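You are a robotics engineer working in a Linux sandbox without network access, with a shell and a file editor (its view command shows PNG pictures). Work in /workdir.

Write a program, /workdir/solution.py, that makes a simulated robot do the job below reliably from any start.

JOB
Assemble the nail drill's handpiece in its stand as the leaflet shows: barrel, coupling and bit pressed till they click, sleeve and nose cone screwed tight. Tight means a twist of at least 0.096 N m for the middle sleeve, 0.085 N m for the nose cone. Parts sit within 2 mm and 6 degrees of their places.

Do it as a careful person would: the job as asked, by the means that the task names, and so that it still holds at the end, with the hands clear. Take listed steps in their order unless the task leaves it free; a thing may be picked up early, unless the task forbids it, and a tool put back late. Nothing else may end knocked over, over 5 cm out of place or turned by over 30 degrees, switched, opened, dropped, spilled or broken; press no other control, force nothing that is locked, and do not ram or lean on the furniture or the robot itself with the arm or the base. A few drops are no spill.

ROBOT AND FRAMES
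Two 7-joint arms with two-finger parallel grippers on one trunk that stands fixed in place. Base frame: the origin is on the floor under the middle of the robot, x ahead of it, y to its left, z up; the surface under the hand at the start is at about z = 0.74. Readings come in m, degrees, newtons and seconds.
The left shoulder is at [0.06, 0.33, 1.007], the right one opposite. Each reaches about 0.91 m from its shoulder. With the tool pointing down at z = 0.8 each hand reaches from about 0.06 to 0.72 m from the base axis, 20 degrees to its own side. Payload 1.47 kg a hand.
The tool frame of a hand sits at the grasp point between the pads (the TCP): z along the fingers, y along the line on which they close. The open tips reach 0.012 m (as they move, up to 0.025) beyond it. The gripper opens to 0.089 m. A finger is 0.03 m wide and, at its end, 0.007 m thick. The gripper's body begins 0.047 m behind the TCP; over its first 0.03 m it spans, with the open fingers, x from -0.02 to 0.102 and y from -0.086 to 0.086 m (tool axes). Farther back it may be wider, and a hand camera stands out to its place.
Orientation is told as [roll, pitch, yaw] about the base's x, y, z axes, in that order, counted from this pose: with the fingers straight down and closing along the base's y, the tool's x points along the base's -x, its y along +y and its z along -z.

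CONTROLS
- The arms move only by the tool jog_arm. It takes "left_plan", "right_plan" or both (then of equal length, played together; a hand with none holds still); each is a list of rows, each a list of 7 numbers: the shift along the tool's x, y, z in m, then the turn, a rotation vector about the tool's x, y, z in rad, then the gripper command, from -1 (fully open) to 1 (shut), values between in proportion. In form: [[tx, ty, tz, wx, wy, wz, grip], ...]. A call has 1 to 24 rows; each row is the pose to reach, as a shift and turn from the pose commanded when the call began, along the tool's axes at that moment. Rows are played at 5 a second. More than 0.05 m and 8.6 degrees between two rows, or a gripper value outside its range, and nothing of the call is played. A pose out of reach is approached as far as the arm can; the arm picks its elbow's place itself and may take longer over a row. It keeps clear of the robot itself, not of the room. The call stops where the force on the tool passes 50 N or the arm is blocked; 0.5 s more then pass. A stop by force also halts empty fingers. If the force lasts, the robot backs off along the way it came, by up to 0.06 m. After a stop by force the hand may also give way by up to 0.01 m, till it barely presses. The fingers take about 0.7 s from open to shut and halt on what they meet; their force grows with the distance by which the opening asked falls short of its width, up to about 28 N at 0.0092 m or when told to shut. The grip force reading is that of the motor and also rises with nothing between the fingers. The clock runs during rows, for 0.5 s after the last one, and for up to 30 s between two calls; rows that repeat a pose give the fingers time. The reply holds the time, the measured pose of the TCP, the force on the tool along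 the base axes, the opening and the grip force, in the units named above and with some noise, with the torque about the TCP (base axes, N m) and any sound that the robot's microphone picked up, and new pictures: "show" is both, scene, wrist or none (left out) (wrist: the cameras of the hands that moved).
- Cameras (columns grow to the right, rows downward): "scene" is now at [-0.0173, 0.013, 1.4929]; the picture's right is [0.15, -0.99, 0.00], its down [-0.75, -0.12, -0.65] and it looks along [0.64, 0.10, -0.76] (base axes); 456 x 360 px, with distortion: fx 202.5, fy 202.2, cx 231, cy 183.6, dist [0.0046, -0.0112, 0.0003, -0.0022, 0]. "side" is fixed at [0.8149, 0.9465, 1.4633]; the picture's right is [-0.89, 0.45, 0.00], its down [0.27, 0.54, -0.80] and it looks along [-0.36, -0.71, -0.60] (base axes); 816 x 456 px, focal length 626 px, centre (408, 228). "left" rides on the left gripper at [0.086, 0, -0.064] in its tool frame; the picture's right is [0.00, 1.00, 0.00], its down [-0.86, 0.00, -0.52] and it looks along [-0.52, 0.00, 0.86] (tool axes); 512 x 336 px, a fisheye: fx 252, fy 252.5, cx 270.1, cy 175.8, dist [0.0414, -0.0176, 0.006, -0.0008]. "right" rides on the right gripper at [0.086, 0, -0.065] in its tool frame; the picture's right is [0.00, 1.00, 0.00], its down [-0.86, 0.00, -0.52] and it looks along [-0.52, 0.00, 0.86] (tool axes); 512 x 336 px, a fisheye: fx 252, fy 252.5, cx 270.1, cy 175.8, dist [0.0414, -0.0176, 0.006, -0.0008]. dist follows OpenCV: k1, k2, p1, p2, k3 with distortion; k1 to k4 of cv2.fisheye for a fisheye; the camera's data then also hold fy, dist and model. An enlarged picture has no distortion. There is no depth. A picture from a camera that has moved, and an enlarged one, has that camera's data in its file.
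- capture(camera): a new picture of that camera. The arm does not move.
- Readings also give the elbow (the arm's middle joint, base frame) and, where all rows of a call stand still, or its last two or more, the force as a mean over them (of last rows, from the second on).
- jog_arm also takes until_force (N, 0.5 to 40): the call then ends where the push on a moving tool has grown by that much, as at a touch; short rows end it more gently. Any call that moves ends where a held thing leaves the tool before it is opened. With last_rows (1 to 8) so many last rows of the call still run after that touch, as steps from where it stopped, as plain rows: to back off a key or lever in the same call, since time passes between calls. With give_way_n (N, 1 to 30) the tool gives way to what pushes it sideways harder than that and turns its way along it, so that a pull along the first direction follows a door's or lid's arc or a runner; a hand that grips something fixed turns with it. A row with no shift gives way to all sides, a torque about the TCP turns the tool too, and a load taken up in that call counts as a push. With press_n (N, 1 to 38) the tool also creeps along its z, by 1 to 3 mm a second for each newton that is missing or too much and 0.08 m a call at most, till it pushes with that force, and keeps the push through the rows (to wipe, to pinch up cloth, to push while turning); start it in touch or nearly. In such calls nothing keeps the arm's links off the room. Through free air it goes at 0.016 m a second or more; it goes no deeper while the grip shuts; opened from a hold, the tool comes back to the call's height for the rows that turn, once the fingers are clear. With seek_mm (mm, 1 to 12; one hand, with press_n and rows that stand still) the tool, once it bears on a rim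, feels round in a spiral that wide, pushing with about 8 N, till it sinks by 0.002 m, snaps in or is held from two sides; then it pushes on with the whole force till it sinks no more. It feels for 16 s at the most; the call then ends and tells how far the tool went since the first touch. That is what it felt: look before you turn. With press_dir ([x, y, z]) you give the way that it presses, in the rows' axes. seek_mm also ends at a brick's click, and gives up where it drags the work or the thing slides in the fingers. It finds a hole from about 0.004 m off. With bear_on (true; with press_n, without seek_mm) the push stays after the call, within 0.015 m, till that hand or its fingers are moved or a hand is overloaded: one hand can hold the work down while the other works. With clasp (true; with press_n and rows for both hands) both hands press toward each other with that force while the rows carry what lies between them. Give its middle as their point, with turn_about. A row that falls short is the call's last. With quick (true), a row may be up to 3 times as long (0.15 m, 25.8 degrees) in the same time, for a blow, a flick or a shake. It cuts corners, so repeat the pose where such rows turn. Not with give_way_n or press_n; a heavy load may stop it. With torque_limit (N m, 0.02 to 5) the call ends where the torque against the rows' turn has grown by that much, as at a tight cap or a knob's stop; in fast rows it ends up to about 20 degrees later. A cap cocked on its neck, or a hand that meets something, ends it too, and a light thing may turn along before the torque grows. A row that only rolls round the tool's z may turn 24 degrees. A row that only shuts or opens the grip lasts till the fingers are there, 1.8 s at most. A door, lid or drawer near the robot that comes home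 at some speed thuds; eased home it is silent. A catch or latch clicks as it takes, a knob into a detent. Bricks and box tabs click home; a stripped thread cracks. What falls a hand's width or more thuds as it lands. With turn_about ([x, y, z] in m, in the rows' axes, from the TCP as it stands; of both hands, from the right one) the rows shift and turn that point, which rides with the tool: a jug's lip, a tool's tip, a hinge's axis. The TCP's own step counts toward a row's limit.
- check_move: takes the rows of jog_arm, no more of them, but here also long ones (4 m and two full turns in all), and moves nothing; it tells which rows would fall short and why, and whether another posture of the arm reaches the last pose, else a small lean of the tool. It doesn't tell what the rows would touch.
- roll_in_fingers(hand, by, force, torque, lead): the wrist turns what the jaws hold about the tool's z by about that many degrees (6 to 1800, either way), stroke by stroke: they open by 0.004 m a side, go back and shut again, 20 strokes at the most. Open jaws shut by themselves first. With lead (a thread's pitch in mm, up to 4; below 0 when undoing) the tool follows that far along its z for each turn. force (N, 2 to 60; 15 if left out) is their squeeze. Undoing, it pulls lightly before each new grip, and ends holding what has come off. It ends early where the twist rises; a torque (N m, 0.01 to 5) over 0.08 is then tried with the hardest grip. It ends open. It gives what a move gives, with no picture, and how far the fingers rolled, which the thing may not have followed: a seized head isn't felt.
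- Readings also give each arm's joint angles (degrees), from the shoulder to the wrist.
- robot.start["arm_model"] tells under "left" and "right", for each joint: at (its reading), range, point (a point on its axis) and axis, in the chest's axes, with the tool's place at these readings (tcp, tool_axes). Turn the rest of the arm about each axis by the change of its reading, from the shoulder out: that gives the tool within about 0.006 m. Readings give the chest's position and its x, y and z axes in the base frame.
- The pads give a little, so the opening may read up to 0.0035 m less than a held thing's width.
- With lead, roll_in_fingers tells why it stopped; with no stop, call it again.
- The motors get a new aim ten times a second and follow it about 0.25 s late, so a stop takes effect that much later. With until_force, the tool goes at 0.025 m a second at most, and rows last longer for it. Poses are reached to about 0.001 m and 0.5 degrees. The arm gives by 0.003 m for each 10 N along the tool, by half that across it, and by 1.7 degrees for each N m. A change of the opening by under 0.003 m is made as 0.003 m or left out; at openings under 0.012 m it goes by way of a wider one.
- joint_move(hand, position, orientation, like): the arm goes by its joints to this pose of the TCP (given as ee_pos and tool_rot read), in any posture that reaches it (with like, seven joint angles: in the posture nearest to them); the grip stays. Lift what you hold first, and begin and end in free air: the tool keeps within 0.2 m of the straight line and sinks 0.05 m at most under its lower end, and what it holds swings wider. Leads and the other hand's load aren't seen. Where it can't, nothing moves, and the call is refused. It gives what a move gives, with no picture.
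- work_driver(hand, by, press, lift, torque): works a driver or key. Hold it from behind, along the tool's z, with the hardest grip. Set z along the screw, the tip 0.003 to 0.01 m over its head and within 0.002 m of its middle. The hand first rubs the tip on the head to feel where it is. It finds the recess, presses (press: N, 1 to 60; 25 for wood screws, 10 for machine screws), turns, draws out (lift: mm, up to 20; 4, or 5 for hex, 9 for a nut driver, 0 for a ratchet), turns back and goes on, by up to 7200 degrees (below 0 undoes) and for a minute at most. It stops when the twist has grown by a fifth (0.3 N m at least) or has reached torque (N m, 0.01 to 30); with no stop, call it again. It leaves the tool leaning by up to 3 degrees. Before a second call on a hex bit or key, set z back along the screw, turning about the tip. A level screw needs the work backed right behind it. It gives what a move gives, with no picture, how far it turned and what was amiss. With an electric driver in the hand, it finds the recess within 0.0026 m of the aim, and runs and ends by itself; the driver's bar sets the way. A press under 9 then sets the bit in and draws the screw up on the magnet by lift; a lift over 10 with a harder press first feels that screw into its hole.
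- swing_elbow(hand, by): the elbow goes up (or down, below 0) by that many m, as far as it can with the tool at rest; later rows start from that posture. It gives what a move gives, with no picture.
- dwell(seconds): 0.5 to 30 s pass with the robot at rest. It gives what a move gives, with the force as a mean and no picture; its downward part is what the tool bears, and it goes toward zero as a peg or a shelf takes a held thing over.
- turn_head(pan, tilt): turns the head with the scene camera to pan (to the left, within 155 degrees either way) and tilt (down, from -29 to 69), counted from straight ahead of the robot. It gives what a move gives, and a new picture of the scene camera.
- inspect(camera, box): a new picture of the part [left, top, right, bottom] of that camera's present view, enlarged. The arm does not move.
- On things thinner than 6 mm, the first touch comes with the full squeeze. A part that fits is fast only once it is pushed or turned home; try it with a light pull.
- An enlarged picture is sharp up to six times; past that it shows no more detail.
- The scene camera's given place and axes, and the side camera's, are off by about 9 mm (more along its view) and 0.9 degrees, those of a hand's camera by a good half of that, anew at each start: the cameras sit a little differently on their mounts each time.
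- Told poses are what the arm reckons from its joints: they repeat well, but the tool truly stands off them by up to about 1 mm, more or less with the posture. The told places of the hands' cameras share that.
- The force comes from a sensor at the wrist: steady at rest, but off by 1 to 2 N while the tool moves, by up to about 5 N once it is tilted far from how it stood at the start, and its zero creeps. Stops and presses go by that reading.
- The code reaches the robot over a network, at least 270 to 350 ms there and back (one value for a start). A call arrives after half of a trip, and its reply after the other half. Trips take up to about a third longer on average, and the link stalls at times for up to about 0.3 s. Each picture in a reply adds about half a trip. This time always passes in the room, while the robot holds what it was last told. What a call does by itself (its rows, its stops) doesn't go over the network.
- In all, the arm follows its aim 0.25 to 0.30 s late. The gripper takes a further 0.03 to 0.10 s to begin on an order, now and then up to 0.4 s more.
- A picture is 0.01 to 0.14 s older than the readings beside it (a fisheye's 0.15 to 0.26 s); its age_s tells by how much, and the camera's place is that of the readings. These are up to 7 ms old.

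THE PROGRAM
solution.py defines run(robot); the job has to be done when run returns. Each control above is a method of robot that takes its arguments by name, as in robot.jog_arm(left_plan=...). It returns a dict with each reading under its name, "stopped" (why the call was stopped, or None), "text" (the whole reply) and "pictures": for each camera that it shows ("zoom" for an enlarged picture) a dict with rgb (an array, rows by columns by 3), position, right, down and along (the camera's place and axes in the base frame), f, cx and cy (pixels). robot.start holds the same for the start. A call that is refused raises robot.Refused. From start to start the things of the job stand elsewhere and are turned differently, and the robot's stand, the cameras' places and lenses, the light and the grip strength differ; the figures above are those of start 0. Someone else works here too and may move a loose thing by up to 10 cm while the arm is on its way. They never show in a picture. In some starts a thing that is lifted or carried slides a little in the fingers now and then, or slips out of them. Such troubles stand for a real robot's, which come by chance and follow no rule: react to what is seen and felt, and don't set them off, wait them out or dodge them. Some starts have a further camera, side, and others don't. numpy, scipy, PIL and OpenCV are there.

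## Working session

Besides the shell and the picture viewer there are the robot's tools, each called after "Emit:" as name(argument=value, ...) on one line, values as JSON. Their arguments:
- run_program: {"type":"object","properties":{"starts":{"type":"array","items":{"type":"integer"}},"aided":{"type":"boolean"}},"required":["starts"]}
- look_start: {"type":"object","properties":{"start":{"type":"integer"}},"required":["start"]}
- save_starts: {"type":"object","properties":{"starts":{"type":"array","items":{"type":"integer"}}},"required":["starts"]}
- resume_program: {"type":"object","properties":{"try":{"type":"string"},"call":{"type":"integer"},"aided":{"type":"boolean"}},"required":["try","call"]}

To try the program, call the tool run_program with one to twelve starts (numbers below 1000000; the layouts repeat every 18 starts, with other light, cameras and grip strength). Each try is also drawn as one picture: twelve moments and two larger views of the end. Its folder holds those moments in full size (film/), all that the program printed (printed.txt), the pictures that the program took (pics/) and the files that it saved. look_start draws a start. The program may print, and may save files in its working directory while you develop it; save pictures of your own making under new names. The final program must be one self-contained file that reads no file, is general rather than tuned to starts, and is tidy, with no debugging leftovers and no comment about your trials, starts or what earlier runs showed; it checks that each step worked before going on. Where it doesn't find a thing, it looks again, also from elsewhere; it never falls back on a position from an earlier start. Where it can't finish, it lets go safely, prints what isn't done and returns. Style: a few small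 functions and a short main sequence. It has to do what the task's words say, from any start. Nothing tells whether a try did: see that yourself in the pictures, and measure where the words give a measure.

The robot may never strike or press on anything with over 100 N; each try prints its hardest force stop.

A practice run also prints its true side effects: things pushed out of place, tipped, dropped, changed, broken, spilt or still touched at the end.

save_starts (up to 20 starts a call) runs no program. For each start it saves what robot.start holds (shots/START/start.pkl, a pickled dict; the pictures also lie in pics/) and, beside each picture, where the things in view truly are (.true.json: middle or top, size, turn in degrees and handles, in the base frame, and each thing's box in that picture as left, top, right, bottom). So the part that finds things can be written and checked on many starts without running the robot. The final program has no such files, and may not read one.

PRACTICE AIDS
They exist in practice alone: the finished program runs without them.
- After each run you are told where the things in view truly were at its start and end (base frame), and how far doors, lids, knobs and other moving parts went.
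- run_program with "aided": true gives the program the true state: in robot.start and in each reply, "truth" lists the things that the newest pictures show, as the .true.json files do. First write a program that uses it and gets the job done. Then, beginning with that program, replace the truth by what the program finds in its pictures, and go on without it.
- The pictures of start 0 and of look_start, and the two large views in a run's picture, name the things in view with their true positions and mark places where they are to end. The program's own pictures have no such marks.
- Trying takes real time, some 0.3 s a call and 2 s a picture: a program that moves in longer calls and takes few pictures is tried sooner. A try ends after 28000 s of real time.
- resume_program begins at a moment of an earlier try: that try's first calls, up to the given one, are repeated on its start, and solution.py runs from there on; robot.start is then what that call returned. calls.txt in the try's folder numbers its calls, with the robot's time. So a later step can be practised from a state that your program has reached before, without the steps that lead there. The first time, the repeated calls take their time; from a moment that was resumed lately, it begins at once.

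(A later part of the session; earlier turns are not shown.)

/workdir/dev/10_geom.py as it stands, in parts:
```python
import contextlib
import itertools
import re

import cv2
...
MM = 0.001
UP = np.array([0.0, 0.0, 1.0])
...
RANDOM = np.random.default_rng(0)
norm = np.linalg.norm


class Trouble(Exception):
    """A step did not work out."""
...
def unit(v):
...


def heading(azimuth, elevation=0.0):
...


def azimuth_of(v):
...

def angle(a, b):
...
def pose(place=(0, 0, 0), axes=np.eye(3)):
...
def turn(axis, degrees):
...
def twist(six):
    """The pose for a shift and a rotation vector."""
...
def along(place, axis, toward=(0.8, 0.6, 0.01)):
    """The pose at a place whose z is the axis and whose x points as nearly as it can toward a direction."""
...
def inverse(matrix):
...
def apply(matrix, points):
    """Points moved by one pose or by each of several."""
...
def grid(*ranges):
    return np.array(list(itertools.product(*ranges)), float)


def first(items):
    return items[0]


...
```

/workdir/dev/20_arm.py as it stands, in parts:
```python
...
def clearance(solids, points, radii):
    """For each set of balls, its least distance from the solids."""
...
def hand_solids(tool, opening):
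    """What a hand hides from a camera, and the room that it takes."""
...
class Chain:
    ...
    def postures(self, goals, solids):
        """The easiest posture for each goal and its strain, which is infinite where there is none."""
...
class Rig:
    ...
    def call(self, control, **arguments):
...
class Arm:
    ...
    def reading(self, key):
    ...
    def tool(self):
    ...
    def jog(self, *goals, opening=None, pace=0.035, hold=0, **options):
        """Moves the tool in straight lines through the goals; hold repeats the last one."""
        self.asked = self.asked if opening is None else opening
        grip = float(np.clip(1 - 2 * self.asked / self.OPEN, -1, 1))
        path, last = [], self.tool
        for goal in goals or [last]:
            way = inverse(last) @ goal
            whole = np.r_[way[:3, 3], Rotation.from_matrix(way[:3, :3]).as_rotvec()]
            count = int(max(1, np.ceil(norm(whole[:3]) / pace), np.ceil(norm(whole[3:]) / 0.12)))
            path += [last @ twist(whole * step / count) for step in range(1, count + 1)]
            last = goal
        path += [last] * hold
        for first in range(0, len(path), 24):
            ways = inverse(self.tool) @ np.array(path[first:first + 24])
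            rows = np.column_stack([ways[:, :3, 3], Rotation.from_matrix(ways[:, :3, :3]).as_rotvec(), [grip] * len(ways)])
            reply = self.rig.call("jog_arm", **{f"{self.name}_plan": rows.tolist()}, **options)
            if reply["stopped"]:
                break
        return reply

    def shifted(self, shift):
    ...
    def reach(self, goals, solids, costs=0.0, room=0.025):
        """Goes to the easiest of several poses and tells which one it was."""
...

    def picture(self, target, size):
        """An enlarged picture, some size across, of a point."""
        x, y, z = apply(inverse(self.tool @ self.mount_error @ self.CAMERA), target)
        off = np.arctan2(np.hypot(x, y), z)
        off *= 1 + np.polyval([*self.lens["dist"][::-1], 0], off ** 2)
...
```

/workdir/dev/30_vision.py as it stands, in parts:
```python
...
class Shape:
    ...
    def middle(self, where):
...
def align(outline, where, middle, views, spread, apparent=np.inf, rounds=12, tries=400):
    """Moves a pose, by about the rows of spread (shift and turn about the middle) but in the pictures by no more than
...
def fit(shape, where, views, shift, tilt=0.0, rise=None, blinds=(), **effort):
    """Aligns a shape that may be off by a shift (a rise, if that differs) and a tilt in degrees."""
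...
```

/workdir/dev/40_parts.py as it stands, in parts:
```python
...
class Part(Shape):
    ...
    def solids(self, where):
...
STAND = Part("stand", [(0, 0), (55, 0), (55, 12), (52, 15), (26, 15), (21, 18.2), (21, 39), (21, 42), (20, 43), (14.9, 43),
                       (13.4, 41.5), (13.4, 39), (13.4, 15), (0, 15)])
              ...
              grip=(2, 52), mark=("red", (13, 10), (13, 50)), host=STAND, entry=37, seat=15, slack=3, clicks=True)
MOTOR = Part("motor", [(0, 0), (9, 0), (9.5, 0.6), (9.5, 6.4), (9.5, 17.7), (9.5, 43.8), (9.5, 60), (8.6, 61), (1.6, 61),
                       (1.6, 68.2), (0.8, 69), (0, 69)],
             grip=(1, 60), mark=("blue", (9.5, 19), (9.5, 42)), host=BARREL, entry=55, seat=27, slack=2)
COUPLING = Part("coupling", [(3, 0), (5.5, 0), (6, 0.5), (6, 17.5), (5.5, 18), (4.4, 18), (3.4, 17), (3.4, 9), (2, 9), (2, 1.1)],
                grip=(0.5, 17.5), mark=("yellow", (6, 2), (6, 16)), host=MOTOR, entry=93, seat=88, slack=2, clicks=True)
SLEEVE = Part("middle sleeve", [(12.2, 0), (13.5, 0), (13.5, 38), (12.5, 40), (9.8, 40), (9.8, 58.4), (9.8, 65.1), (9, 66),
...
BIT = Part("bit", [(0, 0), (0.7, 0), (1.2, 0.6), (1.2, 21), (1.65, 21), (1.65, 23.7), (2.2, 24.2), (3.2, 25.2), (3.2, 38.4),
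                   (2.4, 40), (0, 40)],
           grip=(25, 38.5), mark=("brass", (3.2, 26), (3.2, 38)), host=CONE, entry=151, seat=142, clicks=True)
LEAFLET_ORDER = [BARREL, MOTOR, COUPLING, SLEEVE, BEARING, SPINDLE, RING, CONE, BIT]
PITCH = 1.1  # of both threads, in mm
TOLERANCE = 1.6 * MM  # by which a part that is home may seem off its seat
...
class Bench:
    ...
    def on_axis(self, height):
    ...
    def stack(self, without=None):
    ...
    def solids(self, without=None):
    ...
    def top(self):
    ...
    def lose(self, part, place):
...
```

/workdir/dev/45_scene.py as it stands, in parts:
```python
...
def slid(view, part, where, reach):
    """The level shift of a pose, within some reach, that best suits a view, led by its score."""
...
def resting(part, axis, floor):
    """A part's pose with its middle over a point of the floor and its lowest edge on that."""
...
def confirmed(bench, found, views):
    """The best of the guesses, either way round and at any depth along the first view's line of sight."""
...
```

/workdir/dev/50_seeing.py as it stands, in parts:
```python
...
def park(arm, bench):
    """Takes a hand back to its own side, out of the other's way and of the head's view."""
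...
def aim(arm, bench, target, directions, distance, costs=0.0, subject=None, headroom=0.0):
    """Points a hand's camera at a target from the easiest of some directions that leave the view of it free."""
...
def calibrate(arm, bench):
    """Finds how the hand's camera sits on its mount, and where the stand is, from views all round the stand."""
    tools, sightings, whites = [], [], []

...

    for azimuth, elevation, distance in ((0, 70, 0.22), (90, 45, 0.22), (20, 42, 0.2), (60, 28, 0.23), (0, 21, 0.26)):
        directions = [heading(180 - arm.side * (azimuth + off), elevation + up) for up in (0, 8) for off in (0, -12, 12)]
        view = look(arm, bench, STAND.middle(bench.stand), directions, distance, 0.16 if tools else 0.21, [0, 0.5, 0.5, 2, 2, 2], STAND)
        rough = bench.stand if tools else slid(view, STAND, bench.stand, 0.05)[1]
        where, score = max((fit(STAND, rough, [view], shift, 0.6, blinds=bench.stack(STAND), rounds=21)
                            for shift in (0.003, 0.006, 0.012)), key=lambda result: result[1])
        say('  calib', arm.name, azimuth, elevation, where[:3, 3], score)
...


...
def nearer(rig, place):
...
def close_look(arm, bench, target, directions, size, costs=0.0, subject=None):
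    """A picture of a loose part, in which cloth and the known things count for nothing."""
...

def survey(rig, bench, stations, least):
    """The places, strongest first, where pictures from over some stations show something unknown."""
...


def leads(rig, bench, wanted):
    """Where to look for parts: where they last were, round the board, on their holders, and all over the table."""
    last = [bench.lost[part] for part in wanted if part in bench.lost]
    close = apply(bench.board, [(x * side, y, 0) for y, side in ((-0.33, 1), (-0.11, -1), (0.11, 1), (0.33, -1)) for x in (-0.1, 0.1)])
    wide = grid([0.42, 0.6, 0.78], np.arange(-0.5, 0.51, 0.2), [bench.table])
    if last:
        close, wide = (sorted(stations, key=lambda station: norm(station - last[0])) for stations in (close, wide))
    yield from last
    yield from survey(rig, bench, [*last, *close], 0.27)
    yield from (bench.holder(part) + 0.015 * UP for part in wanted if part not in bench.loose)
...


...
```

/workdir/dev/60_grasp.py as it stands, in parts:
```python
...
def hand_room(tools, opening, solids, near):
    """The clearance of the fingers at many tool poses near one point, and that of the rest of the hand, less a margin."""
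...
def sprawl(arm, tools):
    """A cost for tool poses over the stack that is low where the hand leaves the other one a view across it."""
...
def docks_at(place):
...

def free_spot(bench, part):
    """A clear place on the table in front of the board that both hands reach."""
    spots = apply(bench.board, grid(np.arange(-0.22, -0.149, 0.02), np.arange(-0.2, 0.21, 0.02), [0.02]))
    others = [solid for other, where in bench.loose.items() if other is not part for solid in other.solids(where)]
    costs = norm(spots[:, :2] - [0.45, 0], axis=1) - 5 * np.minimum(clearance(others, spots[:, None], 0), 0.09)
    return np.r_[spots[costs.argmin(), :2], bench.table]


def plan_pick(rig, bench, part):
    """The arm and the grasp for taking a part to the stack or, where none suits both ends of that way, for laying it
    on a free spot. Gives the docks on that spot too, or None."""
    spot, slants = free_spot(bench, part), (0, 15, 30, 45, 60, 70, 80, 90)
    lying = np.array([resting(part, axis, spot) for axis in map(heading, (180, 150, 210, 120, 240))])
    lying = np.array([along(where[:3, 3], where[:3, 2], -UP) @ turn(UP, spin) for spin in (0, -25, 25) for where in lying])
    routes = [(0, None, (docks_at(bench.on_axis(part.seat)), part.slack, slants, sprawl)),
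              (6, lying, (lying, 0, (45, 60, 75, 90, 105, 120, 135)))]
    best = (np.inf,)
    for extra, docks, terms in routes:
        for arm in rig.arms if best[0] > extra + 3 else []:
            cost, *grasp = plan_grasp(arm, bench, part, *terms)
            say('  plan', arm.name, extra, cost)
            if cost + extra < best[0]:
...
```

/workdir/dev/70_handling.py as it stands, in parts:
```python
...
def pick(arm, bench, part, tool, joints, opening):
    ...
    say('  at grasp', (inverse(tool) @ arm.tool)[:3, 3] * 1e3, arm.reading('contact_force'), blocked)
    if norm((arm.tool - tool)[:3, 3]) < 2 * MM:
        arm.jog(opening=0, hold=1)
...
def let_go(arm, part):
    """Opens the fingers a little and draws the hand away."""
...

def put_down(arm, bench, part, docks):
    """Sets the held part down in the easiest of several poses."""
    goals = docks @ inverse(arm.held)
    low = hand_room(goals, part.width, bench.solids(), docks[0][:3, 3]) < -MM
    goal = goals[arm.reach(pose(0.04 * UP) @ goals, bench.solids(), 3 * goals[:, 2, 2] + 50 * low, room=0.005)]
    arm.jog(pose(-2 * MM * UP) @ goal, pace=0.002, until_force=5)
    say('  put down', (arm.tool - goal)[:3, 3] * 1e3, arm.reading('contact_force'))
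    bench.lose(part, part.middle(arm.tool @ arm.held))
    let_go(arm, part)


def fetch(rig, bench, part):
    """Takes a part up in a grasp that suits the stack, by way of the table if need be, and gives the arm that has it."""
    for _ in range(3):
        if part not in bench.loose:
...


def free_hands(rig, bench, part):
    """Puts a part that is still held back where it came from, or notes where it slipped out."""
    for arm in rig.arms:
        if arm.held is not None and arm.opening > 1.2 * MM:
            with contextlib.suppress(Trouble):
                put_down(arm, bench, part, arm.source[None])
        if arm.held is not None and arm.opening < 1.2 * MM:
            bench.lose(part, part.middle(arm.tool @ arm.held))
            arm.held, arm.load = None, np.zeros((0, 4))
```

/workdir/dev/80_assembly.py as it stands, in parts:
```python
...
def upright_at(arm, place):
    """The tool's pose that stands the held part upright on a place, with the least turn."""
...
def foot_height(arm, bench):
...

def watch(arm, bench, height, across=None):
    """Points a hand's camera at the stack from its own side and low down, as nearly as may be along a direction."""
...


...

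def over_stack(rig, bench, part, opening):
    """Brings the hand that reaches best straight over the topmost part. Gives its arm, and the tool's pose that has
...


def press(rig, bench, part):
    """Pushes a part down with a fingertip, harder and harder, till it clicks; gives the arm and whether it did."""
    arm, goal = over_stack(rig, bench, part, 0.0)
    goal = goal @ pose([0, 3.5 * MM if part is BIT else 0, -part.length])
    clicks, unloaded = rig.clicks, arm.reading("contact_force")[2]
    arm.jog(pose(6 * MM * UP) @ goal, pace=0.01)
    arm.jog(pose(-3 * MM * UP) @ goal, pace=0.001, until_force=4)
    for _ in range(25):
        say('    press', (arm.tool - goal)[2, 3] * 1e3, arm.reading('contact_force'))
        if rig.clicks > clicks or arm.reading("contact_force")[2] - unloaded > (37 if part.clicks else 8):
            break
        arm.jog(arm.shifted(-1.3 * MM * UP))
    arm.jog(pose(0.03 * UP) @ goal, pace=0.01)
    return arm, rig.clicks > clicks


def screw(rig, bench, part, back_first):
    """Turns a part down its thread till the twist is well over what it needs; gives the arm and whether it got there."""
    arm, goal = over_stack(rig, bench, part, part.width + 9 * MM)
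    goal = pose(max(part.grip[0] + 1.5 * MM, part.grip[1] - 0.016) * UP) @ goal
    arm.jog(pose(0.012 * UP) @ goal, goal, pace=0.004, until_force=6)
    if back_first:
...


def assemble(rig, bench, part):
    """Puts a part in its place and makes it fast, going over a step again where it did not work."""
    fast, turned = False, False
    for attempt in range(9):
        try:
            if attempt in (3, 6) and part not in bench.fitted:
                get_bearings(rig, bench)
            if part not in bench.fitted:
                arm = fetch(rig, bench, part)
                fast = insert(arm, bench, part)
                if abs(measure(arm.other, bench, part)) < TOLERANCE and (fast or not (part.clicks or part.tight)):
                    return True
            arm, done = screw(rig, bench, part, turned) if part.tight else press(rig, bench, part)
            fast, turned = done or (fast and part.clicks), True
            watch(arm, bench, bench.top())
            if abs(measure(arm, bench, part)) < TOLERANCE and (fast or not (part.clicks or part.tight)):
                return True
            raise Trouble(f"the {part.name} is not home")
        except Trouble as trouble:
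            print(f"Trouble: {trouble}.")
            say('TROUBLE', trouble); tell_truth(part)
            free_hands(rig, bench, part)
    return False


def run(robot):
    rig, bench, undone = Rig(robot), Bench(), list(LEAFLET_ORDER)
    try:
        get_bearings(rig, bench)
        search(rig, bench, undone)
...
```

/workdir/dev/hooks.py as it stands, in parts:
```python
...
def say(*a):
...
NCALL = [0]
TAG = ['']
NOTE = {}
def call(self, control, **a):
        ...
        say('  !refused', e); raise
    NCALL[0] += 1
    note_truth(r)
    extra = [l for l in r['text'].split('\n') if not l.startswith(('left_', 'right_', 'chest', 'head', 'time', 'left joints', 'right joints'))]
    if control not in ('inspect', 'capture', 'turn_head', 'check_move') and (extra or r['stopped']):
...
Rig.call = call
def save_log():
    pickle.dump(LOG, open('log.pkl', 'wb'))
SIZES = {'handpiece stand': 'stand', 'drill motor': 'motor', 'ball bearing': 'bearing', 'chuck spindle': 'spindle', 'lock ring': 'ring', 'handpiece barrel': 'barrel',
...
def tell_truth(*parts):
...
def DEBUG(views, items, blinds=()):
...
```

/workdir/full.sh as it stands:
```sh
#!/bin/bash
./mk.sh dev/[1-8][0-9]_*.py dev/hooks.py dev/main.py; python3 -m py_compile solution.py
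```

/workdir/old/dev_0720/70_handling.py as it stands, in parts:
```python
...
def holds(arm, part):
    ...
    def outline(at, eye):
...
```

View /tmp/a.png

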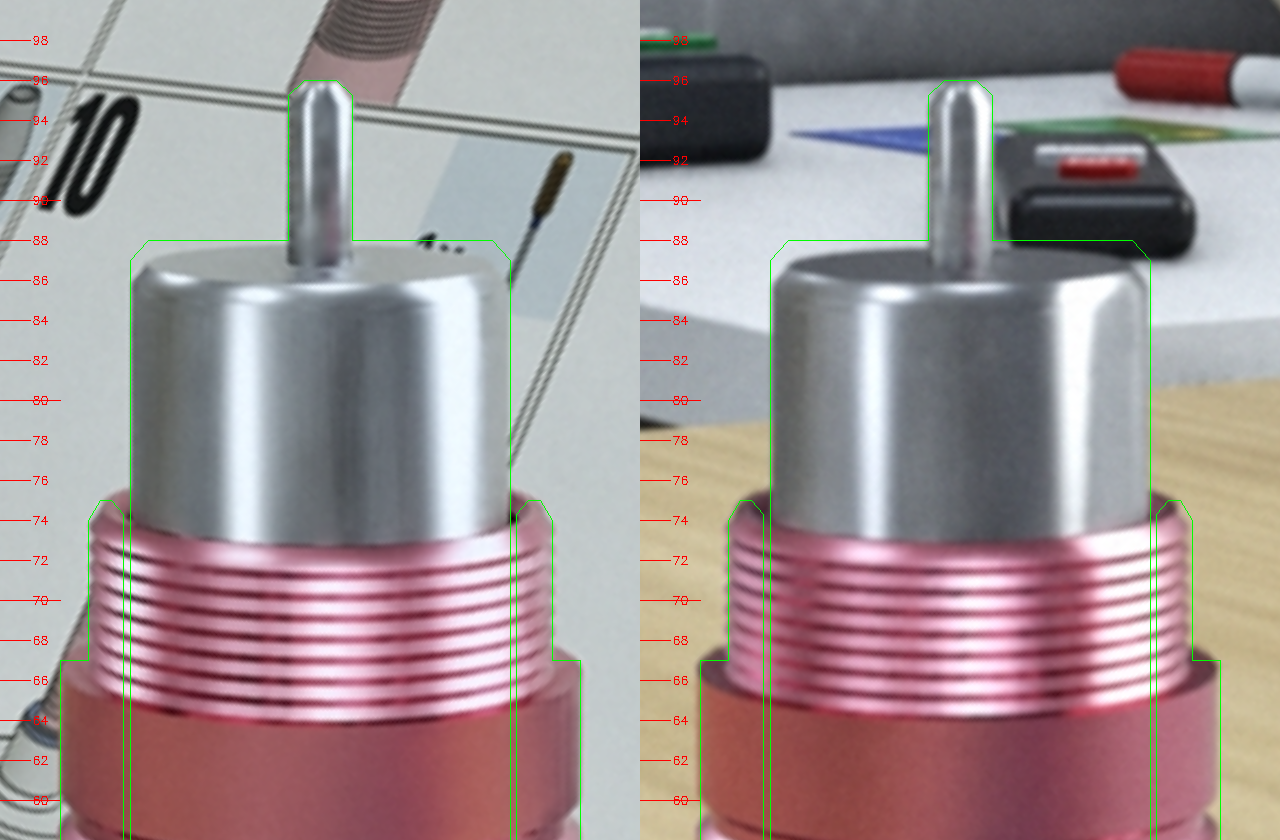

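```bash
cd /workdir; cp -r dev old/dev_1040; python3 - <<'E'
p='dev/40_parts.py'; s=open(p).read()
s=s.replace('''(9.5, 43.8), (9.5, 60), (8.6, 61), (1.6, 61),
                       (1.6, 68.2), (0.8, 69), (0, 69)],
             grip=(1, 60)''','''(9.5, 43.8), (9.5, 59.1), (8.6, 60), (1.5, 60),
                       (1.5, 68.2), (0.8, 69), (0, 69)],
             grip=(1, 59)''')
s=s.replace("entry=93, seat=88,","entry=93.7, seat=87,").replace("PITCH = 1.1","PITCH = 1.0")
open(p,'w').write(s)

p='dev/50_seeing.py'; s=open(p).read()
s=s.replace('''((0, 70, 0.22), (90, 45, 0.22)''','''((0, 70, 0.3), (90, 45, 0.22)''')
s=s.replace('''0.16 if tools else 0.21,''','''0.16 if tools else 0.32,''').replace("slid(view, STAND, bench.stand, 0.05)[1]","slid(view, STAND, bench.stand, 0.11)[1]")
s=s.replace('''def survey(rig''','''def loosen(arm, bench, part):
    """Notes how a part that sits wrongly on the stack lies there, so that it will be taken off again."""
    where = pose(bench.on_axis(bench.fitted.pop(part)))
    views = [close_look(arm, bench, part.middle(where), [heading(180 - arm.side * (azimuth + off), elevation) for off in (0, -15, 15)], 0.1)
             for azimuth, elevation in ((0, 55), (80, 25))]
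    score, _, seen = confirmed(bench, [(1, part, where)], views)
    say('  loosen', score, (seen - where)[:3, 3] * 1e3, seen[:3, 2])
    if score > 0.19:
        bench.loose[part] = seen
    else:
        bench.lose(part, where[:3, 3])


def survey(rig''')
open(p,'w').write(s)

p='dev/60_grasp.py'; s=open(p).read()
old=s[s.index("def free_spot("):s.index("    best = (np.inf,)")]
new='''def free_spot(bench, part):
    """A clear place on the table in front of the board that both hands reach."""
    spots = apply(bench.board, grid(np.arange(-0.22, -0.149, 0.02), np.arange(-0.2, 0.21, 0.02), [0.02]))
    others = [solid for other, where in bench.loose.items() if other is not part for solid in other.solids(where)]
    costs = norm(spots[:, :2] - [0.45, 0], axis=1) - 5 * np.minimum(clearance(others, spots[:, None], 0), 0.09)
    return np.r_[spots[costs.argmin(), :2], bench.table]


def lying_docks(bench, part, rolls):
    """Poses of a part that lies on a free spot with its top toward the robot."""
    poses = [resting(part, axis, free_spot(bench, part)) for axis in map(heading, (180, 150, 210, 120, 240))]
    return np.array([along(where[:3, 3], where[:3, 2], -UP) @ turn(UP, roll) for roll in rolls for where in poses])


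def plan_pick(rig, bench, part):
    """The arm and the grasp for taking a part to the stack or, where none suits both ends of that way, for laying it
    on a free spot. Gives the docks on that spot too, or None."""
    lying = lying_docks(bench, part, (0, -25, 25))
    routes = [(0, None, (docks_at(bench.on_axis(part.seat)), part.slack, (0, 15, 30, 45, 60, 70, 80, 90), sprawl)),
              (6, lying, (lying, 0, (45, 60, 75, 90, 105, 120, 135)))]
'''
s=s.replace(old,new)
open(p,'w').write(s)

p='dev/70_handling.py'; s=open(p).read()
s=s.replace("if norm((arm.tool - tool)[:3, 3]) < 2 * MM:","if norm((arm.tool - tool)[:3, 3]) < 3.5 * MM:")
old=s[s.index("def put_down("):s.index("def fetch(")]
new='''def put_down(arm, bench, part, docks):
    """Sets the held part down in the easiest of several poses, sooner in the first ones."""
    goals = docks @ inverse(arm.held)
    low = hand_room(goals, part.width, bench.solids(), docks[0][:3, 3]) < -MM
    park(arm.other, bench)
    costs = 3 * goals[:, 2, 2] + 50 * low + np.linspace(0, 4, len(docks))
    goal = goals[arm.reach(pose(0.04 * UP) @ goals, bench.solids(), costs, room=0.005)]
    arm.jog(pose(-2 * MM * UP) @ goal, pace=0.002, until_force=5)
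    say('  put down', (arm.tool - goal)[:3, 3] * 1e3, arm.reading('contact_force'))
    bench.lose(part, part.middle(arm.tool @ arm.held))
    let_go(arm, part)


'''
s=s.replace(old,new)
old=s[s.index("def free_hands("):]
new='''def free_hands(rig, bench, part):
    """Puts a part that is still held down, or notes where it slipped out."""
    for arm in rig.arms:
        if arm.held is not None and arm.opening > 1.2 * MM:
            standing = docks_at(free_spot(bench, part)) if part.section[0, 0] or part.length < 8 * part.radius else []
            with contextlib.suppress(Trouble):
                arm.jog(arm.shifted(0.03 * UP))
                put_down(arm, bench, part, np.array([*standing, *lying_docks(bench, part, range(0, 360, 30)), arm.source]))
        if arm.held is not None and arm.opening < 1.2 * MM:
            bench.lose(part, part.middle(arm.tool @ arm.held))
            arm.held, arm.load = None, np.zeros((0, 4))
'''
new=new.replace("if part.section[0, 0] or part.length < 8 * part.radius else []","if part.length < 8 * part.radius else []")
s=s.replace(old,new)
open(p,'w').write(s)

p='dev/80_assembly.py'; s=open(p).read()
old=s[s.index("def watch("):s.index("def over_stack(")]
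new='''def watch(arm, bench, part):
    """Points a hand's camera at the top of the stack from its own side and low down, at a wide angle to where it was,
    and so that the other hand hides little of a part that it holds."""
    target, holder = bench.on_axis(bench.top()), arm.other
    offsets = grid(range(-10, 111, 10), (-2, 6, 16))
    directions = np.array([heading(180 - arm.side * azimuth, elevation) for azimuth, elevation in offsets])
    costs = 9 * (directions @ unit((arm.tool @ arm.CAMERA)[:3, 3] - target)) ** 2 + abs(offsets[:, 1] - 6) / 20
    if holder.held is not None:
        hand = hand_solids(holder.tool, holder.opening)
        shown = np.sqrt([1 + len(part.outline(holder.tool @ holder.held, target + 0.22 * way, hand)[0]) for way in directions])
        costs += 6 * (1 - shown / shown.max())
    aim(arm, bench, target, directions, 0.22, costs + 0.5 * RANDOM.random(len(costs)))


def side_view(arm, bench, part, where):
    """A picture of a part on or over the stack. Its camera is shifted till the mouth of the part's host, which may lean
    a little, shows where it is reckoned to be."""
    host = part.host
    low, high = min(bench.fitted[host] + host.length - 0.03, part.entry), (where - bench.stand)[2, 3] + part.length + 0.01
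    view = arm.picture(bench.on_axis((low + high) / 2), high - low)
    upright, (right, down, ahead) = pose(bench.on_axis(bench.fitted[host])), view.camera[:3, :3].T
    mouth = apply(upright, [0, 0, host.length])
    blinds = hand_solids(arm.other.tool, arm.other.opening) + bench.stack(without=host) + part.solids(where)
    spreads = [[[*shift * right, 0, 0, 0], [*MM * down, 0, 0, 0], [0, 0, 0, *ahead * (0.005 if host is STAND else 0.02)]]
               for shift in (2 * MM, 5 * MM)]
    seen, score = max((align(lambda at, eye: host.outline(at, eye, blinds), upright, mouth, [view], spread, rounds=18)
                       for spread in spreads), key=last)
    say('    register', host.name, score, (apply(seen, [0, 0, host.length]) - mouth) * 1e3, angle(seen[:3, 2], UP), 'from', round(azimuth_of(-ahead)), round(90 - angle(-ahead, UP)))
    if score < 0.18:
        DEBUG([view], [(part, where), (host, upright)], blinds)
        raise Trouble(f"the {host.name} is not where it was")
    view.camera = pose(mouth - apply(seen, [0, 0, host.length])) @ view.camera
    return view


def observe(arm, bench, part):
    """Measures, in two pictures from the other hand, how the held part hangs over its host, and tells by how much that
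    differs from what was reckoned. It may have slid between the pads."""
    where, views = arm.tool @ arm.held, []
    NOTE.update(where=where, part=part.name, arm=arm.name, stand=bench.stand)
    for _ in range(2):
        if views or not arm.other.sees(where[:3, 3]):
            watch(arm.other, bench, part)
        views.append(side_view(arm.other, bench, part, where))
    blinds, (x, y, z) = hand_solids(arm.tool, arm.opening) + bench.stack(), arm.tool[:3, :3].T
    spreads = [[[*slide * x, 0, 0, 0], [*1.5 * MM * y, 0, 0, 0], [*slide * z, 0, 0, 0], [0, 0, 0, *20 * slide * y],
                [0, 0, 0, *0.015 * unit(np.cross(y, where[:3, 2]))]] for slide in (1.2 * MM, 2 * MM, 4 * MM, 4 * MM)]
    results = [align(lambda at, eye: part.outline(at, eye, blinds), where, part.middle(where), views, spread, rounds=18) for spread in spreads]
    seen, score = max(results, key=last)
    say('  held', (seen - where)[:3, 3] * 1e3, 'tilt', angle(seen[:3, 2], UP), 'score', [round(r[1], 2) for r in results], 'off', (seen - bench.stand)[:2, 3] * 1e3)
    DEBUG(views, [(part, seen), (part.host, pose(bench.on_axis(bench.fitted[part.host])))], blinds)
    if score < 0.18:
        return np.inf
    arm.held = inverse(arm.tool) @ seen
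    return norm(apply(seen, [[0, 0, 0], [0, 0, 0.03]]) - apply(where, [[0, 0, 0], [0, 0, 0.03]]), axis=1).max()


def lower(arm, bench, part):
    """Lines the held part up over the stack and lowers it till it bears; tells whether it has gone in."""
    for _ in range(3):
        change = observe(arm, bench, part)
        arm.jog(upright_at(arm, bench.on_axis(bench.top() + 7 * MM)), pace=0.004)
        if change < 4 * MM:
            break
    else:
        raise Trouble(f"the {part.name} was not made out in the fingers")
    arm.jog(upright_at(arm, bench.on_axis(bench.top() + 2.5 * MM)), pace=0.0016)
    say('  poised', (arm.tool @ arm.held - bench.stand)[:3, 3] * 1e3, arm.reading('contact_force'))
    arm.jog(upright_at(arm, bench.on_axis(part.seat - 2.5 * MM)), pace=0.0016, until_force=7)
    say('  lowered to', (arm.tool @ arm.held - bench.stand)[:3, 3] * 1e3, arm.reading('contact_force')); tell_truth(part)
    return foot_height(arm, bench) < part.entry


def insert(arm, bench, part):
    """Brings the held part over the stack, puts it into its host and lets go; tells whether it clicked."""
    TAG[0] = 'insert ' + part.name
    goals = docks_at(bench.on_axis(bench.top() + 0.014)) @ inverse(arm.held)
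    seated = pose((part.seat - bench.top() - 0.014) * UP) @ goals
    cramped = hand_room(pose(part.slack * UP) @ seated, part.width, bench.solids(), bench.on_axis(0.1)) < -MM
    far = arm.chain.postures(seated, bench.solids())[1] == np.inf
    arm.reach(goals, bench.solids(), sprawl(arm, goals) + 9 * cramped + 9 * far, room=MM)
    clicks = arm.rig.clicks
    for _ in range(6):
        if lower(arm, bench, part):
            break
        arm.jog(arm.shifted((bench.top() + 8 * MM - foot_height(arm, bench)) * UP), pace=0.005)
    else:
        raise Trouble(f"the {part.name} does not go in")
    if part.clicks and arm.rig.clicks == clicks:
        arm.jog(arm.shifted((part.seat - 7 * MM - foot_height(arm, bench)) * UP), pace=0.0012, until_force=14)
        say('  pushed to', foot_height(arm, bench) * 1e3, arm.reading('contact_force'))
    bench.fitted[part] = max(part.seat, foot_height(arm, bench))
    let_go(arm, part)
    return arm.rig.clicks > clicks


def measure(arm, bench, part):
    """Finds from the side how far a part that was put on the stack stands over its seat."""
    TAG[0] = 'measure ' + part.name
    for attempt in range(3):
        if attempt or not arm.sees(bench.on_axis(bench.top())):
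            watch(arm, bench, part)
        view = side_view(arm, bench, part, pose(bench.on_axis(bench.fitted[part])))
        blinds = hand_solids(arm.other.tool, arm.other.opening) + bench.stack(without=part)
        where, score = max((fit(part, pose(bench.on_axis(height)), [view], 0.0006, 1.5, 0.002, blinds, rounds=18)
                            for height in (part.seat, part.seat + 4 * MM, bench.fitted[part])), key=last)
        say('  measured', (where - bench.stand)[:3, 3] * 1e3, 'tilt', angle(where[:3, 2], UP), score); tell_truth(part, STAND)
        DEBUG([view], [(part, where), (part.host, pose(bench.on_axis(bench.fitted[part.host])))], blinds)
        if score > 0.22:
            bench.fitted[part] = (where - bench.stand)[2, 3]
            return bench.fitted[part] - part.seat
    bench.lose(part, bench.on_axis(0))
    raise Trouble(f"the {part.name} is not on the stack")


'''
s=s.replace(old,new)
old=s[s.index("def press("):s.index("def screw(")]
new='''def press(rig, bench, part):
    """Pushes a part down with a fingertip, harder and harder and giving way to the sides, till it clicks;
    gives the arm and whether it did."""
    arm, goal = over_stack(rig, bench, part, 0.0)
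    goal = goal @ pose([0, 3.5 * MM if part is BIT else 0, -part.length])
    clicks, unloaded = rig.clicks, arm.reading("contact_force")
    arm.jog(pose(4 * MM * UP) @ goal, pace=0.008)
    for _ in range(22):
        force = arm.reading("contact_force") - unloaded
        missing = (43 if part.clicks else 18) - force[2]
        say('    press', (arm.tool - goal)[:3, 3] * 1e3, force)
        if rig.clicks > clicks or missing < 0 or (goal - arm.tool)[2, 3] > bench.fitted[part] - part.seat + 4 * MM:
            break
        step = np.r_[np.clip(0.25 * force[:2], -1, 1) * (force[2] > 3), -np.clip(missing / 4, 1, 3.5)]
        if arm.jog(arm.shifted(MM * step), pace=0.002)["stopped"]:
            break
    arm.jog(pose(0.03 * UP) @ goal, pace=0.01)
    return arm, rig.clicks > clicks


'''
s=s.replace(old,new)
old=s[s.index("def assemble("):s.index("def run(")]
new='''def assemble(rig, bench, part):
    """Puts a part in its place and makes it fast, going over a step again where it did not work."""
    free, fast, efforts = not (part.clicks or part.tight), False, 0
    for attempt in range(10):
        try:
            free_hands(rig, bench, part)
            if attempt % 3 == 2:
                calibrate(nearer(rig, bench.on_axis(0)), bench)
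            if part in bench.fitted and efforts >= 3:
                loosen(nearer(rig, bench.on_axis(0)), bench, part)
            if part not in bench.fitted:
                arm = fetch(rig, bench, part)
                fast, efforts = insert(arm, bench, part), 0
                if abs(measure(arm.other, bench, part)) < TOLERANCE and (fast or free):
                    return True
            efforts += 1
            arm, done = screw(rig, bench, part, efforts > 1) if part.tight else press(rig, bench, part)
            fast = done or (fast and part.clicks)
            if abs(measure(arm, bench, part)) < TOLERANCE and (fast or free):
                return True
            raise Trouble(f"the {part.name} is not home")
        except Trouble as trouble:
            print(f"Trouble: {trouble}.")
            say('TROUBLE', trouble); tell_truth(part)
    free_hands(rig, bench, part)
    return False


'''
s=s.replace(old,new)
open(p,'w').write(s)

p='dev/10_geom.py'; s=open(p).read()
s=s.replace('''def first(items):
    return items[0]
''','''first, last = operator.itemgetter(0), operator.itemgetter(-1)
''').replace("import itertools\n","import itertools\nimport operator\n").replace('''    return np.array(list(itertools.product(*ranges)), float)


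first, last = operator.itemgetter(0), operator.itemgetter(-1)
''','''    return np.array(list(itertools.product(*ranges)), float)
''').replace("norm = np.linalg.norm\n","norm, first, last = np.linalg.norm, operator.itemgetter(0), operator.itemgetter(-1)\n")
open(p,'w').write(s)
p='dev/50_seeing.py'; s=open(p).read()
s=s.replace("key=lambda result: result[1]","key=last").replace("    last = [bench.lost","    latest = [bench.lost").replace("    if last:\n","    if latest:\n").replace("station - last[0]","station - latest[0]").replace("yield from last\n","yield from latest\n").replace("[*last, *close]","[*latest, *close]")
open(p,'w').write(s)
p='dev/20_arm.py'; s=open(p).read()
old=s[s.index("        path, last = [], self.tool"):s.index("            reply = self.rig.call(\"jog_arm\"")]
new='''        path = [self.tool]
        for goal in goals or path[:1]:
            way = inverse(path[-1]) @ goal
            whole = np.r_[way[:3, 3], Rotation.from_matrix(way[:3, :3]).as_rotvec()]
            count = int(max(1, np.ceil(norm(whole[:3]) / pace), np.ceil(norm(whole[3:]) / 0.12)))
            path += [path[-1] @ twist(whole * step / count) for step in range(1, count + 1)]
        path += path[-1:] * hold
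        for done in range(1, len(path), 24):
            ways = inverse(self.tool) @ np.array(path[done:done + 24])
            rows = np.column_stack([ways[:, :3, 3], Rotation.from_matrix(ways[:, :3, :3]).as_rotvec(), [grip] * len(ways)])
'''
s=s.replace(old,new)
s=s.replace('''    def picture(self''','''    def sees(self, target):
        """Whether the camera looks at a point from nearby and from the side."""
        camera = self.tool @ self.CAMERA
        sight = target - camera[:3, 3]
        return norm(sight) < 0.26 and angle(sight, camera[:3, 2]) < 25 and abs(unit(sight)[2]) < 0.45

    def picture(self''')
open(p,'w').write(s)

p='dev/hooks.py'; s=open(p).read()
s=s.replace("    NCALL[0] += 1\n","    NCALL[0] += 1\n    if r['time'] > 1900: raise SystemError('time cap')\n")
s=s.replace("def save_log():\n","""JOGS = []
_jog = Arm.jog
def jog(self, *goals, **k):
    before = self.tool
    r = _jog(self, *goals, **k)
    if goals: JOGS.append((self.name, NCALL[0], TAG[0], before, goals[-1], self.tool, k, r['stopped'], self.reading('contact_force')))
    return r
Arm.jog = jog
def save_log():
    pickle.dump(JOGS, open('jogs.pkl', 'wb'))
""")
open(p,'w').write(s)
E
grep -n "first\b\|last\b" dev/[1-8]*.py | grep -v '"""' | cut -c1-170; ./full.sh
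```

```text
dev/10_geom.py:17:norm, first, last = np.linalg.norm, operator.itemgetter(0), operator.itemgetter(-1)
dev/45_scene.py:50:    stand = max((slid(view, STAND, pose(anchor), 0.045) for anchor in anchors), key=first)[1]
dev/45_scene.py:82:    return sorted(zip(mixed[peaks], ground[peaks]), key=first, reverse=True)
dev/45_scene.py:118:        starts += [where for _, where in sorted(found, key=first)[-count:]]
dev/50_seeing.py:59:                            for shift in (0.003, 0.006, 0.012)), key=last)
dev/70_handling.py:25:    say('  last look', score, (part.middle(seen) - part.middle(where)) * 1e3, angle(seen[:3, 2], where[:3, 2]))
dev/80_assembly.py:40:                       for spread in spreads), key=last)
dev/80_assembly.py:62:    seen, score = max(results, key=last)
dev/80_assembly.py:119:                            for height in (part.seat, part.seat + 4 * MM, bench.fitted[part])), key=last)
dev/80_assembly.py:172:def screw(rig, bench, part, back_first):
dev/80_assembly.py:177:    if back_first:
```

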